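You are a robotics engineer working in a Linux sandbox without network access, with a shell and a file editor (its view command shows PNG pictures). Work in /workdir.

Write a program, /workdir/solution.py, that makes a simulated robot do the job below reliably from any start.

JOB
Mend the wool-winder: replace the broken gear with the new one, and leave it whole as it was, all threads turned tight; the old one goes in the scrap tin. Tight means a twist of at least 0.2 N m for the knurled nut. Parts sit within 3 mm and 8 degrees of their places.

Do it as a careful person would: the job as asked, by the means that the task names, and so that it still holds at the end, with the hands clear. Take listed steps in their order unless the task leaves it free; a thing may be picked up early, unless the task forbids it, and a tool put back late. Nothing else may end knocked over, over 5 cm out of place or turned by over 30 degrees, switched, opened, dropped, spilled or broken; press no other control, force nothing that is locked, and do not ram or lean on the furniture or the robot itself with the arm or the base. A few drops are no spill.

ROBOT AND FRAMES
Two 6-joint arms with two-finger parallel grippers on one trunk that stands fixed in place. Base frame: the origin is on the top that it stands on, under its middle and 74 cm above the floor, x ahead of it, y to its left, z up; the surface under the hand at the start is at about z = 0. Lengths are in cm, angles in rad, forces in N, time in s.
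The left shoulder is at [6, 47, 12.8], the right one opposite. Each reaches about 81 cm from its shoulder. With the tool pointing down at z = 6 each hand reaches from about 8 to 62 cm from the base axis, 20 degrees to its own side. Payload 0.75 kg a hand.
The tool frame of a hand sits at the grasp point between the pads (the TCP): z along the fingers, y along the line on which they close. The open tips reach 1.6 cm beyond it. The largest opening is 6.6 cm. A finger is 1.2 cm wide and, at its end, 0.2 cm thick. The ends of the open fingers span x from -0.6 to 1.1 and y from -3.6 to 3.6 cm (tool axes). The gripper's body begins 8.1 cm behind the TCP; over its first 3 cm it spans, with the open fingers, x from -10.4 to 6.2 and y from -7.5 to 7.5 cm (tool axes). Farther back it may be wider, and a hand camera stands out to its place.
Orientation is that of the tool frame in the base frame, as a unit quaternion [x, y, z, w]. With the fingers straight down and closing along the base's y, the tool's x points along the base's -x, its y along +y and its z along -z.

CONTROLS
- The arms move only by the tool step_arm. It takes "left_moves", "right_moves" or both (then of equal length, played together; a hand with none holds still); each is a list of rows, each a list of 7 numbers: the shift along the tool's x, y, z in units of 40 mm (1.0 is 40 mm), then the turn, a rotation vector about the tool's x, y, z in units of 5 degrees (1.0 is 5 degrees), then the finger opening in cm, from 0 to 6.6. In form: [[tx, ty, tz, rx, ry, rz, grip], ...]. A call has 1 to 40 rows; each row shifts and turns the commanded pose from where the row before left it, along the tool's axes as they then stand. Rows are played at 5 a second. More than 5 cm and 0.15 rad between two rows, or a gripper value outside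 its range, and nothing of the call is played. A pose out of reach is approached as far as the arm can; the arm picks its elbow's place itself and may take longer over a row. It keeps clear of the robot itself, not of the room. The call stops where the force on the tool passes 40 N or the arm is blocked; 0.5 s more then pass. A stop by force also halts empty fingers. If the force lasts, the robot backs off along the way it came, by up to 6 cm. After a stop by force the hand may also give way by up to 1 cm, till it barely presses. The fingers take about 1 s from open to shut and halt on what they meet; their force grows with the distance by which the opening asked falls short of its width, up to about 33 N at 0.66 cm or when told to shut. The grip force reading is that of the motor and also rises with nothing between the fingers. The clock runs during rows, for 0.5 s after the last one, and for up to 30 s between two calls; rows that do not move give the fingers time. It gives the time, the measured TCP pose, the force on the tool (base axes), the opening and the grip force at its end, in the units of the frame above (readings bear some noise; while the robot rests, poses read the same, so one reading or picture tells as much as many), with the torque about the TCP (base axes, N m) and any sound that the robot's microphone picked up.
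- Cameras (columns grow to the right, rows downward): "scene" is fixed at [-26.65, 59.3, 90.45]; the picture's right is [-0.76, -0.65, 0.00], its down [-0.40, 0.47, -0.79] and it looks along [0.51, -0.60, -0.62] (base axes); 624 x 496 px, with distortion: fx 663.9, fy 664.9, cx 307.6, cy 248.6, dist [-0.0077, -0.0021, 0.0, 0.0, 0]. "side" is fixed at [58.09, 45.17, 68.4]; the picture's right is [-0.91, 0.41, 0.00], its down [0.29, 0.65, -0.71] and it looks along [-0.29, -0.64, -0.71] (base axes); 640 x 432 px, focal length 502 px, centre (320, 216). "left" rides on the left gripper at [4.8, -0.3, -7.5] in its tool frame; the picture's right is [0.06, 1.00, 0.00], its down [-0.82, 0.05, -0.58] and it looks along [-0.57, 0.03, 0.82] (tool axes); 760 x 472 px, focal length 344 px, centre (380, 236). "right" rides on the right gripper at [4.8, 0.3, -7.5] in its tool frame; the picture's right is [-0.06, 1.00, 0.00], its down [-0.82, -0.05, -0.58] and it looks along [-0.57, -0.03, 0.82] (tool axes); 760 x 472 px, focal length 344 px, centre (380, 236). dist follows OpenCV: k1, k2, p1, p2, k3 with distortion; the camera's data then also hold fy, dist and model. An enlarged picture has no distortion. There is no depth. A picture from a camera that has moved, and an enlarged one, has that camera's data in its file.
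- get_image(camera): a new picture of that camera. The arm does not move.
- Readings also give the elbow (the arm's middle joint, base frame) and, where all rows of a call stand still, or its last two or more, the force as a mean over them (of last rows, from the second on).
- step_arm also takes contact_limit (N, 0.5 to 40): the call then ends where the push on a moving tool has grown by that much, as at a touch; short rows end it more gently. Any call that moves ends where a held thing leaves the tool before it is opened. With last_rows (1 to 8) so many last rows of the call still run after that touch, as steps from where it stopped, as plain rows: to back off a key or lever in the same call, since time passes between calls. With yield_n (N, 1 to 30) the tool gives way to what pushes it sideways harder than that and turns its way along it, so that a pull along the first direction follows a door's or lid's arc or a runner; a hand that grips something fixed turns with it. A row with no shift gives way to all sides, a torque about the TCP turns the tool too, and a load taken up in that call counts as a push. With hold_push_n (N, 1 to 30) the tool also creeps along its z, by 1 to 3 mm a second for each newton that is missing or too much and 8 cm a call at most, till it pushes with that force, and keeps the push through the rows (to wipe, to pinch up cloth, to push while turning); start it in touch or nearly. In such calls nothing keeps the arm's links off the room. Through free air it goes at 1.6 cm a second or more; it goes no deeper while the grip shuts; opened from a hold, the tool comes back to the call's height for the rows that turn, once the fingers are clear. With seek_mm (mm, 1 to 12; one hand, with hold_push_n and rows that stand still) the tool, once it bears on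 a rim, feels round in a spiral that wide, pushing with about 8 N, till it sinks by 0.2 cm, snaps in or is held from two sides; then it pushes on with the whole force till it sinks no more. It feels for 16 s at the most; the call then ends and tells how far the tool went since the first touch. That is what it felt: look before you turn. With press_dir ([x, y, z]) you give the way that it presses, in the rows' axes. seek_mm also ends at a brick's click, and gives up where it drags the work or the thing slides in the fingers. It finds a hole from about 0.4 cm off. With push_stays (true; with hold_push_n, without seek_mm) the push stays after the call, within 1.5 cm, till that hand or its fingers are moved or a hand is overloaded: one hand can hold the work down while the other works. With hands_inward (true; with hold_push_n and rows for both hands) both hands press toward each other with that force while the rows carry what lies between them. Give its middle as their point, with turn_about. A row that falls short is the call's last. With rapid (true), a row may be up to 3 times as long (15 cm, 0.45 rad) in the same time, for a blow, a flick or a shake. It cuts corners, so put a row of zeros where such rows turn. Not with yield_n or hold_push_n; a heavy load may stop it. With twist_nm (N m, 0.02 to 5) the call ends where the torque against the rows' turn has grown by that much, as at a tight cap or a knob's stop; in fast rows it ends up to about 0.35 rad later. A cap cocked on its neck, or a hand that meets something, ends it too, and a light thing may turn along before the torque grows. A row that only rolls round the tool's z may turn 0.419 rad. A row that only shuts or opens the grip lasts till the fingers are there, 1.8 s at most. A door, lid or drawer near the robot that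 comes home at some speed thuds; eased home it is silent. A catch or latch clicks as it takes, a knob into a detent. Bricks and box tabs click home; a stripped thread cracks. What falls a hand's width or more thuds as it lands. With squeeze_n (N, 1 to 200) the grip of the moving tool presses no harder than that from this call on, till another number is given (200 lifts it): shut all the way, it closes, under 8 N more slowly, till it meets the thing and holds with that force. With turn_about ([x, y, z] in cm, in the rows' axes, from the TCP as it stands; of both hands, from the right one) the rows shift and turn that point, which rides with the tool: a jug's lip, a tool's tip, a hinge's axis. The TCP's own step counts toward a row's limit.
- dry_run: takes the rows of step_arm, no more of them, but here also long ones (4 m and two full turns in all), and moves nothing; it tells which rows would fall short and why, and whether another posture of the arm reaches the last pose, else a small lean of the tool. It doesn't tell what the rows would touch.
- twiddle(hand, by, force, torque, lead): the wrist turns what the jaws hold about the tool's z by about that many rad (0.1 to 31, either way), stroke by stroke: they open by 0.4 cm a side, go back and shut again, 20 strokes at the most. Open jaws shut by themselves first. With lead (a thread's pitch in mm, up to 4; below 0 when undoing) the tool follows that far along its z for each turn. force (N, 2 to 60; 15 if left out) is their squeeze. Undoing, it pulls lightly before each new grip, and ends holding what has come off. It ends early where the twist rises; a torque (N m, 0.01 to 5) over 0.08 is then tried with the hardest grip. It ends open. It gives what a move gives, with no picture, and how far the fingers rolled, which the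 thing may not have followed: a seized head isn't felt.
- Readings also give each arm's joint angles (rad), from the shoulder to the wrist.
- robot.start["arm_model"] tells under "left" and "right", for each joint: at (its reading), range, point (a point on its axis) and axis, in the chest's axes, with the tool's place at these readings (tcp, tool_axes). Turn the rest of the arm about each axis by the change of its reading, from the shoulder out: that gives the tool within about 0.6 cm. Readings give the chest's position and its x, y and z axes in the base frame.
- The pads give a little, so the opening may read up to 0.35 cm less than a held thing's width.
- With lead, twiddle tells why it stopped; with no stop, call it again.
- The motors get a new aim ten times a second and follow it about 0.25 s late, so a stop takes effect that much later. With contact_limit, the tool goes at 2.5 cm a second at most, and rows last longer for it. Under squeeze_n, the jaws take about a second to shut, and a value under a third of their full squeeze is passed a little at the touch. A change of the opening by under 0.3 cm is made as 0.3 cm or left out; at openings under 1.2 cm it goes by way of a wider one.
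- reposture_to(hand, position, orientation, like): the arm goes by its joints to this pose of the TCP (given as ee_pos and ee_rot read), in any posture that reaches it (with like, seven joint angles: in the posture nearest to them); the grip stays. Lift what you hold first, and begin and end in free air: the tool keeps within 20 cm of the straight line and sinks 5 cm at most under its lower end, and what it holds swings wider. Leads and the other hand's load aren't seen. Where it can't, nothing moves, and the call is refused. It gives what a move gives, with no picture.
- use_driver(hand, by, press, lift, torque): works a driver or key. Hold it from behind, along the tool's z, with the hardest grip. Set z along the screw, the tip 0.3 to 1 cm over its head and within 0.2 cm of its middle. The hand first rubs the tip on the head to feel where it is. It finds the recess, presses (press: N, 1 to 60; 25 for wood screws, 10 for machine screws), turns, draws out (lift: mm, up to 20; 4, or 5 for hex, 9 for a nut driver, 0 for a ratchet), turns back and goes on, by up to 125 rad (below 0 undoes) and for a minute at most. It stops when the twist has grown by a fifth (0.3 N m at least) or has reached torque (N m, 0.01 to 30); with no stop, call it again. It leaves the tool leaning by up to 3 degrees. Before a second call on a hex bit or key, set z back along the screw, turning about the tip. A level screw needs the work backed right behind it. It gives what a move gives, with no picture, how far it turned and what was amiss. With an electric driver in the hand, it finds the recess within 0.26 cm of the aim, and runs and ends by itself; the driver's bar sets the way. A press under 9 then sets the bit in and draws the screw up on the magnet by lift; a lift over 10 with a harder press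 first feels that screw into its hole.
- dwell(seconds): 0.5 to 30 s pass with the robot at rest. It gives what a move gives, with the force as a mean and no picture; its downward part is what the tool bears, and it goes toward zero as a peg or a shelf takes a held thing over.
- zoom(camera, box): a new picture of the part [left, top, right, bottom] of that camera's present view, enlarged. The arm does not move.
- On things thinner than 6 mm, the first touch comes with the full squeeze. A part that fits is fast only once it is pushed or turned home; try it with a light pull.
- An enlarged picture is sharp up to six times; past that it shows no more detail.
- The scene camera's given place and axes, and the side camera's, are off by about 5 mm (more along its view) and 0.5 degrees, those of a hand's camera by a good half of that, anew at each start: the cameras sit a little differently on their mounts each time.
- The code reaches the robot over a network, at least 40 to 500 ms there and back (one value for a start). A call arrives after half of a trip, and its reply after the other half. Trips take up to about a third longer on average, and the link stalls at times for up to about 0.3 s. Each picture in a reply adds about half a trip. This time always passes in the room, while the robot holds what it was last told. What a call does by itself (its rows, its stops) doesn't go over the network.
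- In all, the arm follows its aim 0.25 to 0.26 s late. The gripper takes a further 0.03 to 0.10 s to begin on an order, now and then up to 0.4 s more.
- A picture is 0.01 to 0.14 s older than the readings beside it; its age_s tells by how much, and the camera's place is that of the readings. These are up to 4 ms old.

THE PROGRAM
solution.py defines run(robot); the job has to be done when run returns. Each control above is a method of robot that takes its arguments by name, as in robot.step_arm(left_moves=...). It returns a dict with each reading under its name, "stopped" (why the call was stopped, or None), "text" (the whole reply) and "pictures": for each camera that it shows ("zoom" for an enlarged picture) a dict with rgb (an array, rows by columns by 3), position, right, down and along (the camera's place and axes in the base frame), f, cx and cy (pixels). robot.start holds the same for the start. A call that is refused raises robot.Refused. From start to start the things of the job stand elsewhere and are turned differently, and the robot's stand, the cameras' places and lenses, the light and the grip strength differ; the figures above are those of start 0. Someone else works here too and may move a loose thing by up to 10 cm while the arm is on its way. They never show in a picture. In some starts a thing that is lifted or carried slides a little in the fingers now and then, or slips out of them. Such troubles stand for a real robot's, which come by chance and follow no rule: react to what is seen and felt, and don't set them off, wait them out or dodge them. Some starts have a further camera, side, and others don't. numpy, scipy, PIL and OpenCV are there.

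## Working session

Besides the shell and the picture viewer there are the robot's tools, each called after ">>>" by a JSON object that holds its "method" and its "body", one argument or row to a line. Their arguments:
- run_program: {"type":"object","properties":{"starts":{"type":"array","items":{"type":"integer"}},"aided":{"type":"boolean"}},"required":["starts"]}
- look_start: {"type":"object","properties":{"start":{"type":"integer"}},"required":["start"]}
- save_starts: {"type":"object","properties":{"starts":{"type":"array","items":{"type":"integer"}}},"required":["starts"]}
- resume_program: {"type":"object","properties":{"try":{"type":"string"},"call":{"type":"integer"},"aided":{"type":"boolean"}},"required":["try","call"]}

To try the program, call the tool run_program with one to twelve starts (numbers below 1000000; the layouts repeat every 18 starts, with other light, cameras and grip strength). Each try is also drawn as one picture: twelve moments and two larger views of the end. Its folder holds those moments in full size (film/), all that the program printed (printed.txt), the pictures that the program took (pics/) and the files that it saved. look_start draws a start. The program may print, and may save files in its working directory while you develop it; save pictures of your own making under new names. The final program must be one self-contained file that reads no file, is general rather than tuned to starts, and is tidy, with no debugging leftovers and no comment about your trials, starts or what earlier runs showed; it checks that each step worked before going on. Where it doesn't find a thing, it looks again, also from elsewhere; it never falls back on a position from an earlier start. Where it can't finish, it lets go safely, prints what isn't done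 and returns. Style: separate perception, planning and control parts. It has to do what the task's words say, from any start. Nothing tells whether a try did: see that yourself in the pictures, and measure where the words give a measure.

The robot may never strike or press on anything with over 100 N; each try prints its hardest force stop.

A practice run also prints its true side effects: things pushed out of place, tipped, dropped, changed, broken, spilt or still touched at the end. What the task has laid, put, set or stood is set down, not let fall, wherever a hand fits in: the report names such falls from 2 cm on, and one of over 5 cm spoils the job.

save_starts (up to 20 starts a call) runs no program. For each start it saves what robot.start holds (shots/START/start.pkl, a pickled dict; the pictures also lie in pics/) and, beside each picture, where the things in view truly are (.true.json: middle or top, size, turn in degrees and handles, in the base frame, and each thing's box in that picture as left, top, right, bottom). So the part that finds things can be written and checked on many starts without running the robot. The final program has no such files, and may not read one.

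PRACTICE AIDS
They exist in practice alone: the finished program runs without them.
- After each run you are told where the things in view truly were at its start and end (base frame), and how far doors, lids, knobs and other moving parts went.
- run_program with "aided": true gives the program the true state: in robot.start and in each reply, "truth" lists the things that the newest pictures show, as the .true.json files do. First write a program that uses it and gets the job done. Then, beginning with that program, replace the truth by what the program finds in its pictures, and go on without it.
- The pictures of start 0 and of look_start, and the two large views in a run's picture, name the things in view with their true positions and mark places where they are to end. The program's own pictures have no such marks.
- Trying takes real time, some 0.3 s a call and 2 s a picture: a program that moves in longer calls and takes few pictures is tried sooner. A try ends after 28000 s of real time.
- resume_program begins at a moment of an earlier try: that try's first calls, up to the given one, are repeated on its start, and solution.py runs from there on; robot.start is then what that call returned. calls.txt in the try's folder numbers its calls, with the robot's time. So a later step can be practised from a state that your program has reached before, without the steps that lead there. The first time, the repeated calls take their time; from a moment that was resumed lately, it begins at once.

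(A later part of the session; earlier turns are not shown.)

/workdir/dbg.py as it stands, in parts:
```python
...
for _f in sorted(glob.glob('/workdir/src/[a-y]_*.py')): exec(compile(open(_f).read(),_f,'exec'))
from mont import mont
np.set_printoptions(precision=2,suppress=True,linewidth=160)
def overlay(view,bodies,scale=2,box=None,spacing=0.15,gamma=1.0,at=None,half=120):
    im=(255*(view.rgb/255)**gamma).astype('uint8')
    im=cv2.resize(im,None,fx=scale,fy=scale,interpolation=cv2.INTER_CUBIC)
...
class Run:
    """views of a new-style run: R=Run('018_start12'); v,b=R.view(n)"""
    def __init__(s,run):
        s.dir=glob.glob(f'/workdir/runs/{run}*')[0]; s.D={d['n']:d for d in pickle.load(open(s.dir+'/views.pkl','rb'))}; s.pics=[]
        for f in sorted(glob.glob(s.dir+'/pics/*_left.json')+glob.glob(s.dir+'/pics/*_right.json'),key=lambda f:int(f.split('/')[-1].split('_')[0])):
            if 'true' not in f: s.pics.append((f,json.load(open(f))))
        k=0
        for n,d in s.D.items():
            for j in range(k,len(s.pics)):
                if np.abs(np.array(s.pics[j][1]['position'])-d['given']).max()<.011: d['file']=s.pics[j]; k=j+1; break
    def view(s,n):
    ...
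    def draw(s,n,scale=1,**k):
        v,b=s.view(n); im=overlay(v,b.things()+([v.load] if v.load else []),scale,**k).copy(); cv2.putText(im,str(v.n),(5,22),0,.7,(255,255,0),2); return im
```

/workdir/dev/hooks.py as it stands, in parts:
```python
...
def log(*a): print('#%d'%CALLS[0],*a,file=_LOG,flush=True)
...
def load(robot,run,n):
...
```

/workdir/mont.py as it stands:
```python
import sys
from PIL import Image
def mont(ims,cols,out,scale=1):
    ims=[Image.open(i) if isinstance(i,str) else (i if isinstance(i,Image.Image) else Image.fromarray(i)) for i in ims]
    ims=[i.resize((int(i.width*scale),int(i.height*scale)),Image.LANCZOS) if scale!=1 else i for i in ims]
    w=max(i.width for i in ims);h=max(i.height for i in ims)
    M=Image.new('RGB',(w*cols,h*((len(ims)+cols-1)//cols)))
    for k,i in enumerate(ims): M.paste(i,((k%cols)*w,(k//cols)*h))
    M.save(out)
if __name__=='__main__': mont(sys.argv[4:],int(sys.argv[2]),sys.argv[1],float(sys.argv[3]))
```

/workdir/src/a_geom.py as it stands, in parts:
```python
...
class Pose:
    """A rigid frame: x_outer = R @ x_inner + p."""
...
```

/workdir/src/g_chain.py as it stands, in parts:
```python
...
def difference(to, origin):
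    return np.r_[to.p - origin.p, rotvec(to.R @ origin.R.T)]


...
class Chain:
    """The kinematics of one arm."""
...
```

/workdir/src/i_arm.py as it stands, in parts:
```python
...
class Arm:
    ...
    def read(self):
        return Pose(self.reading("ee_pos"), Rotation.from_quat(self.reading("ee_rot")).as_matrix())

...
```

```bash
cd /workdir && cut -c1-200 runs/018_start4/log.txt | grep -v 'travel\|settle\|on_seat\|grip\|fix' | tail -n +3; cat > /tmp/o2.py <<'EOF'
exec(open('dbg.py').read())
R=Run('018_start12'); mont([R.draw(n) for n in (159,165,169,172)],2,'v/a.png')
EOF
python3 /tmp/o2.py
```

```text
#5 survey [ 28.34 -11.49  -0.  ] -98.57890468426699 gear [ 27.98 -30.48   0.87]
#10   hunt
#12    locate new gear True [0.94/82] [ 27.57 -30.48   1.04] est-true [ 0.08 -0.58  0.15] true_in_W [18.82  2.65  1.5 ] yaw 8/8 tilt 0/0
#12 == checkpoint ready time 27.3 cpu 8
#12 STEP ('cone', 'board')
#12  take cone from seat right pitch 0 -> board [ 38.82 -22.21   0.85]
#22    slide r -3.92 True 4 moved [-0.02 -0.16 -4.21] stuck 0.00 F [-3.2 -4.3 -0.6] gap 5.41
#29    slide r 3.74 True 6 moved [0.25 0.03 3.88] stuck 0.00 F [-1.5 -1.6 -6.8] gap 3.61
#30    load [0.99/118] hold [ 0.14 -0.04  4.86] d [ 0.02 -0.04 -0.16] gap 3.61
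#30  put cone board
#32    load [1.00/119] hold [ 0.15 -0.05  4.85] d [ 0.03 -0.05 -0.17] gap 3.61
#36    slide r -2.03 False 3 moved [-0.06 -0.06 -1.09] stuck 0.47 F [-6.8 -6.3  8.6] gap 3.61
#36   release
#40    slide r 4.00 True 2 moved [0.13 0.12 4.1 ] stuck 0.00 F [-1.5 -0.6 -7.1] gap 4.83
#41    locate cone True [1.00/172] [ 38.72 -22.36   0.91] est-true [-0.09 -0.47  0.01] true_in_W [ 9.29 12.39  4.4 ] yaw -38/-37 tilt 1/0
#41 == checkpoint ('cone', 'board') time 59.2 cpu 8
#41 STEP ('guide', 'holder')
#41  take guide from seat right pitch 0 -> holder [ 46.22 -27.83   1.26]
#48    slide r -2.20 True 2 moved [-0.   -0.04 -2.18] stuck 0.00 F [1.1 1.5 5. ] gap 3.61
#53    slide r 2.69 True 4 moved [0.2  0.19 2.76] stuck 0.00 F [ 3.   2.2 -3.7] gap 1.66
#54    load [0.91/43] hold [0.21 0.07 8.67] d [-0.09  0.07 -0.05] gap 1.66
#54  put guide holder
#56    load [0.96/45] hold [0.18 0.05 8.67] d [-0.11  0.05 -0.05] gap 1.66
#56    locate holder True [1.00/82] [ 45.6  -27.91   1.04] 
#59    load [0.96/45] hold [0.2  0.04 8.64] d [-0.1   0.04 -0.08] gap 1.66
#59    locate holder True [1.00/62] [ 45.58 -27.94   1.04] 
#66    slide r -2.49 False 7 moved [ 0.24  0.1  -2.21] stuck 0.76 F [-5.7 -2.   7.8] gap 1.66
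#67    load [0.89/41] hold [0.37 0.07 8.53] d [ 0.07  0.07 -0.19] gap 1.66
#67    locate holder True [1.00/55] [ 45.63 -27.94   1.09] 
#67   release
#72    slide r 2.20 True 3 moved [ 0.02 -0.09  2.1 ] stuck 0.33 F [ 4.4  1.5 -4.4] gap 2.94
#73    locate guide True [0.97/65] [ 45.59 -27.92   1.43] est-true [-0.15 -0.56  0.15] true_in_W [13.85 20.09  5.6 ] yaw -53/-52 tilt 1/0
#73 == checkpoint ('guide', 'holder') time 90.2 cpu 9
#73 STEP ('turntable', 'board')
#73  take turntable from seat right pitch 0 -> board [ 39.02 -10.21   0.88]
#81    slide r -3.02 True 3 moved [ 0.01  0.06 -2.97] stuck 0.04 F [-0.7  0.7  3.4] gap 3.84
#82   pull_off
#95    slide l -2.50 False 6 moved [ 0.27 -0.53 -0.47] stuck 2.53 F [-0.5  6.1 23. ] gap 0.0
#99    !! step_arm {} | None | heard: pop
#99    slide r 0.40 True 4 moved [ 0.11 -0.04  0.77] stuck 0.00 F [-1.2 -2.4 -6.3] gap 2.05
#103    slide r 1.14 True 2 moved [ 0.14 -0.02  1.43] stuck 0.00 F [-2.1 -3.6 -5.4] gap 2.05
#104    load [1.00/67] hold [ 0.31 -0.02  3.08] d [ 0.04 -0.02 -0.16] gap 2.05
#105  put turntable board
#107    load [0.99/66] hold [ 0.31 -0.02  3.1 ] d [ 0.04 -0.02 -0.14] gap 2.05
#112    slide r -1.86 False 4 moved [ 0.15  0.08 -0.91] stuck 0.56 F [-12.  -11.    8.1] gap 2.05
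#112   release
#117    slide r 3.10 True 3 moved [-0.05 -0.13  3.22] stuck 0.46 F [ 4.7  4.2 -3.2] gap 3.36
#118    locate turntable True [0.94/83] [ 39.11 -10.13   0.9 ] est-true [ 0.19 -0.23  0.  ] true_in_W [-3.14 10.65  2.9 ] yaw 143/144 tilt 1/0
#118 == checkpoint ('turntable', 'board') time 152.9 cpu 17
#118 STEP ('crank', 'board')
#118  take crank from seat left pitch 23 -> board [34.9  11.87  0.91]
#127    slide l -2.37 True 4 moved [-0.07  0.22 -2.65] stuck 0.00 F [-6.7 11.3 -0.7] gap 4.35
#128   pull_off
#140    slide r -2.50 False 4 moved [ 0.04  0.39 -0.07] stuck 1.93 F [ -6.7 -14.   30.8] gap 0.0
#157    !! step_arm {} | None | heard: pop
#157    slide l 0.40 True 17 moved [-0.11  0.28  2.4 ] stuck 0.16 F [-0.1 -2.2 -5.2] gap 2.48
#159    slide l 0.00 True 0 moved [0. 0. 0.] stuck 0.00 F [ 2.3 -5.3 -4.4] gap 2.48
#160    load [0.76/70 0.76/70] hold [-0.04  0.02  1.76] d [-0.12  0.02  0.04] gap 2.48
#161  put crank board
#163    load [0.73/67 0.74/68] hold [-0.02  0.01  1.76] d [-0.11  0.01  0.04] gap 2.48
#167    slide l -2.23 False 3 moved [-0.1   0.19 -1.19] stuck 0.48 F [ 5.6 -8.3 13.1] gap 2.48
#167   release
#171    slide l 2.45 True 2 moved [-0.13 -0.11  2.52] stuck 0.04 F [ 4.9 -5.8 -4.9] gap 3.77
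#172    locate crank True [0.76/78 0.77/95 0.30/42 0.11/14 0.11/14 0.36/44] [34.85 12.02  0.98] est-true [-0.41  0.27  0.07] true_in_W [-21.97   3.43   2.7 ] yaw -157/-156 tilt 0/0
#172 == checkpoint ('crank', 'board') time 231.2 cpu 24Traceback (most recent call last):
  File "/tmp/o2.py", line 2, in <module>
    R=Run('018_start12'); mont([R.draw(n) for n in (159,165,169,172)],2,'v/a.png')
  File "<string>", line 52, in __init__
KeyError: 'given'
```

View /workdir/v/a.png

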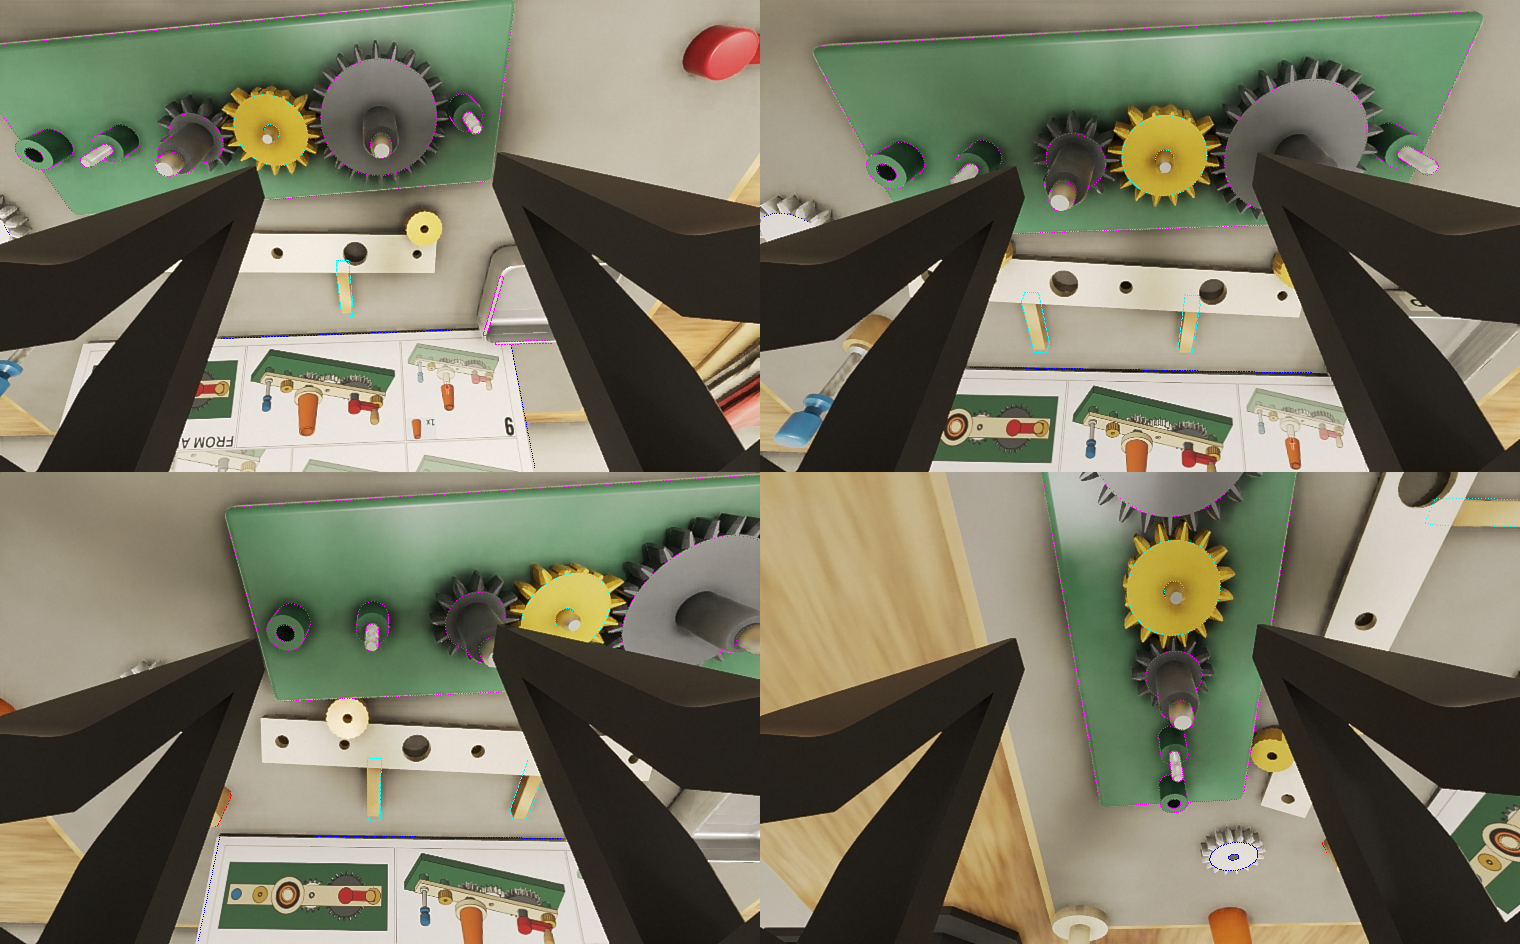

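```bash
cd /workdir && ls runs/018_start12/pics | grep json | grep -v true | tr '\n' ' '; python3 - <<'EOF'
s=open('dbg.py').read()
s=s.replace("from mont import mont\n","from mont import mont\nimport os\nif os.path.exists('/workdir/v/a.png'): os.remove('/workdir/v/a.png')\n")
s=s.replace("if np.abs(np.array(s.pics[j][1]['position'])-d['given']).max()<.011:","if (np.abs(np.array(s.pics[j][1]['position'])-d['given']).max()<.011 if 'given' in d else j>=2):")
open('dbg.py','w').write(s)
EOF
python3 /tmp/o2.py
```

```text
000_left.json 000_right.json 000_scene.json 000_side.json 001_left.json 003_right.json 006_scene.json 009_left.json 013_right.json 016_right.json 019_right.json 026_right.json 038_right.json 040_right.json 053_right.json 055_right.json 061_right.json 073_right.json 076_right.json 079_right.json 088_right.json 094_right.json 099_left.json 102_left.json 110_right.json 113_right.json 114_right.json 117_right.json 133_left.json 137_left.json 149_left.json 152_left.json 154_left.json 159_left.json 166_right.json 170_right.json 171_right.json 173_right.json 189_left.json 196_left.json 198_left.json 201_left.json 204_right.json 
```

View /workdir/v/a.png

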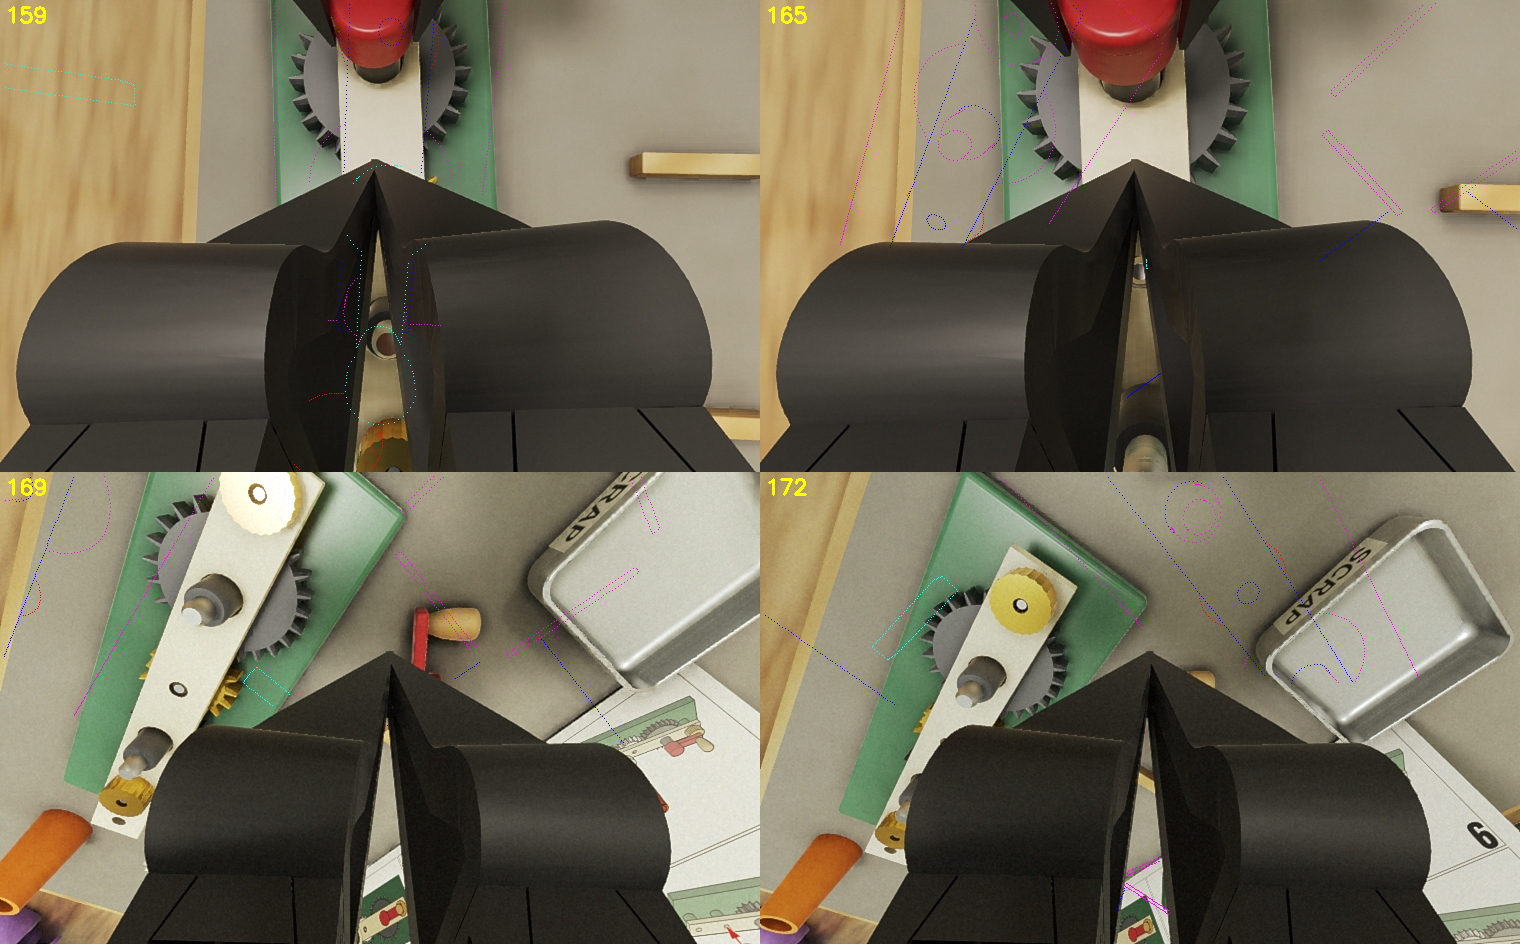

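```bash
cd /workdir && sed -i 's/else j>=2):/else j>=4):/' dbg.py && cat > /tmp/o3.py <<'EOF'
exec(open('dbg.py').read())
rows=[]
for run in ('014_start10','014_start12','014_start4','015_start12','017_start12'):
    D=pickle.load(open(f'runs/{run}/log.pkl','rb')); last={}
    for m in D['moves']:
        q=np.array(m['q']); q=q[Chain.JOINTS] if len(q)==7 else q
        p=last.get(m['side']); last[m['side']]=q
        if p is None or np.linalg.norm(m['F'])>12: continue
        ahead=np.linalg.solve(m['J'],difference(Pose(*m['cmd']),Pose(*m['read'])))
        J=m['J']; dq=q-p
        if np.abs(dq).max()>.15: continue
        wrist=Pose(*m['read'])([0,0,-14])
        rows.append((run,m['side'],q,dq,ahead,J[2]+np.cross(J[3:].T,wrist-m['read'][0])[:,2]))
for j in range(6):
  for way in (-1,1):
    S=[r for r in rows if way*r[3][j]>.004]
    y=np.array([r[4][j] for r in S])*1000; x=np.array([r[5][j] for r in S]); A=np.c_[np.ones(len(x)),x]
    c=np.linalg.lstsq(A,y,rcond=None)[0]
    print(j,way,len(y),'mean %.1f sd %.1f'%(y.mean(),y.std()),'lever %.0f..%.0f'%(x.min(),x.max()),'fit',c,'res %.1f'%(y-A@c).std(), [ '%.0f'%np.median([r[4][j]*1000 for r in S if r[0]==u and r[1]==sd] or [np.nan]) for u in ('014_start10','014_start12','014_start4') for sd in ('left','right')])
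EOF
python3 /tmp/o3.py 2>&1 | grep -v Warn
```

```text
0 -1 24 mean -1.0 sd 4.9 lever 0..0 fit [-0.98  0.  ] res 4.9 ['5', '-2', '0', '-2', '0', '-8']
0 1 26 mean 1.9 sd 3.4 lever 0..0 fit [1.87 0.  ] res 3.4 ['1', 'nan', '0', '1', '3', '0']
1 -1 44 mean -17.9 sd 14.6 lever -54..-20 fit [-1.92  0.41] res 14.1 ['-23', '-20', '-25', '-33', '-5', '-30']
1 1 81 mean 14.6 sd 13.4 lever -53..-20 fit [10.49 -0.1 ] res 13.4 ['0', '10', '6', '9', '6', '11']
2 -1 57 mean -5.9 sd 6.0 lever -32..-22 fit [-18.38  -0.43] res 5.9 ['-10', '-4', '-4', '-14', '-5', '-4']
2 1 88 mean 9.5 sd 10.0 lever -32..-21 fit [-28.52  -1.33] res 9.5 ['16', '13', '7', '1', '10', '9']
3 -1 40 mean -0.6 sd 6.9 lever -0..2 fit [ 0.38 -2.15] res 6.8 ['2', '-2', '2', '-4', '-2', '2']
3 1 53 mean 2.9 sd 6.5 lever -0..2 fit [ 4.   -1.32] res 6.4 ['1', '8', '0', '0', '1', '6']
4 -1 109 mean -4.8 sd 6.5 lever -4..0 fit [-5.05 -0.37] res 6.5 ['-5', '-10', '-3', '-1', '-3', '-5']
4 1 85 mean 2.2 sd 6.1 lever -4..0 fit [3.3  1.22] res 6.0 ['8', '-1', '-4', '12', '1', '3']
5 -1 64 mean -1.9 sd 6.8 lever -0..0 fit [  -1.92 -135.06] res 6.7 ['-5', '0', '0', '0', '-5', '-6']
5 1 49 mean -1.2 sd 6.9 lever -0..0 fit [-1.16 87.86] res 6.9 ['-1', '-0', '0', '1', '0', '-7']
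```

View /workdir/runs/018_start12/film.png

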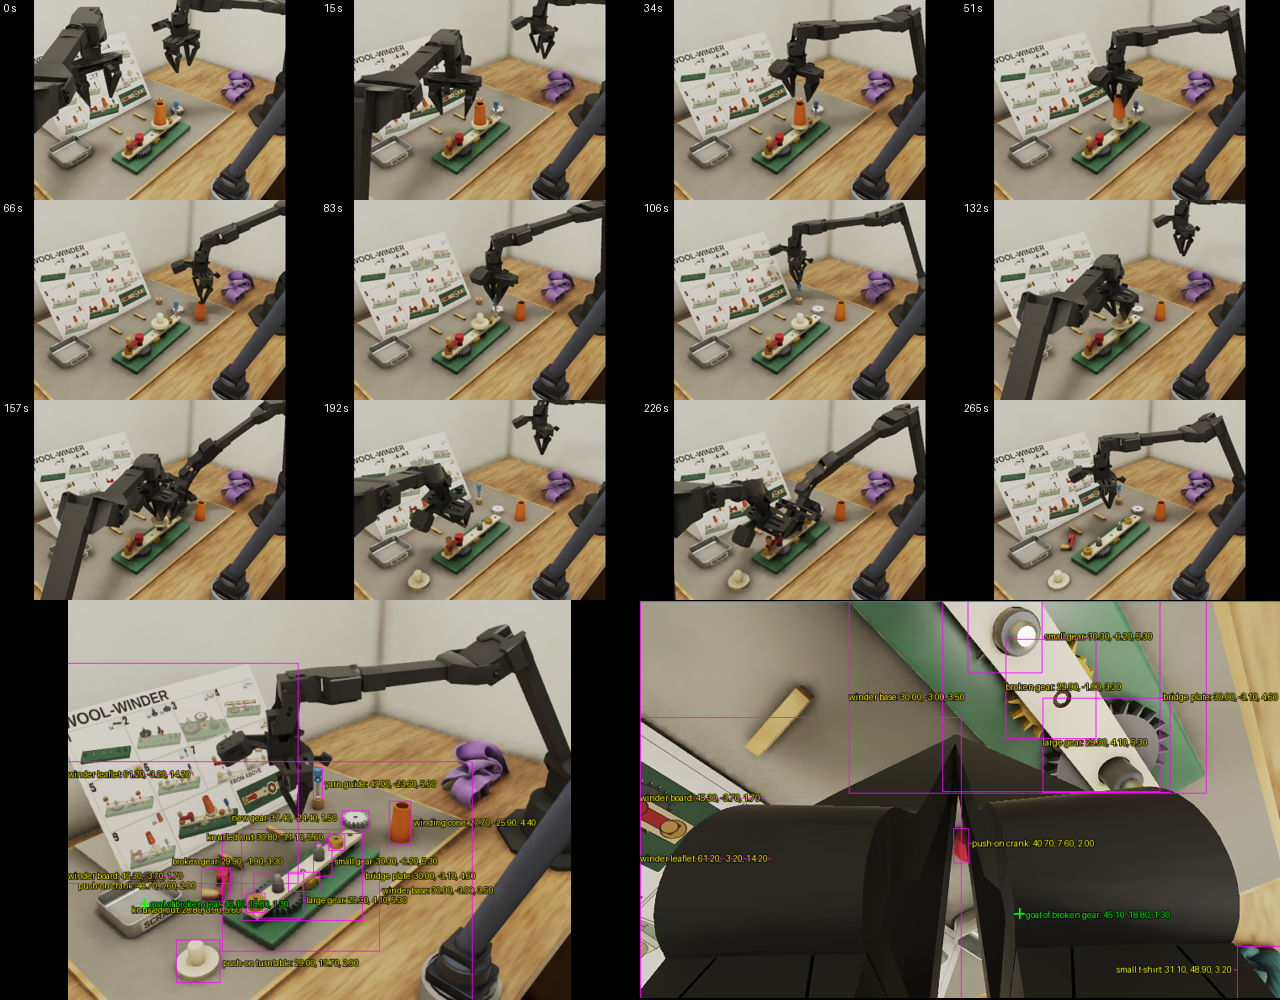

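```bash
cd /workdir && wc -l src/*.py dev/*.py && cat build.sh
```

```text
   216 src/a_geom.py
   115 src/b_model.py
   263 src/c_view.py
    52 src/d_fingers.py
   196 src/e_bench.py
   106 src/g_chain.py
   294 src/h_plan.py
   233 src/i_arm.py
   252 src/j_skills.py
   128 src/z_job.py
    24 dev/e1.py
   121 dev/e2.py
    12 dev/e3.py
    92 dev/ex.py
   114 dev/hooks.py
     1 dev/t.py
  2219 total
#!/bin/bash
cd /workdir
if [ -n "$1" ]; then cat src/[a-z]_*.py dev/hooks.py "$1" > solution.py; else cat src/[a-z]_*.py > solution.py; fi
python3 -m py_compile solution.py
```

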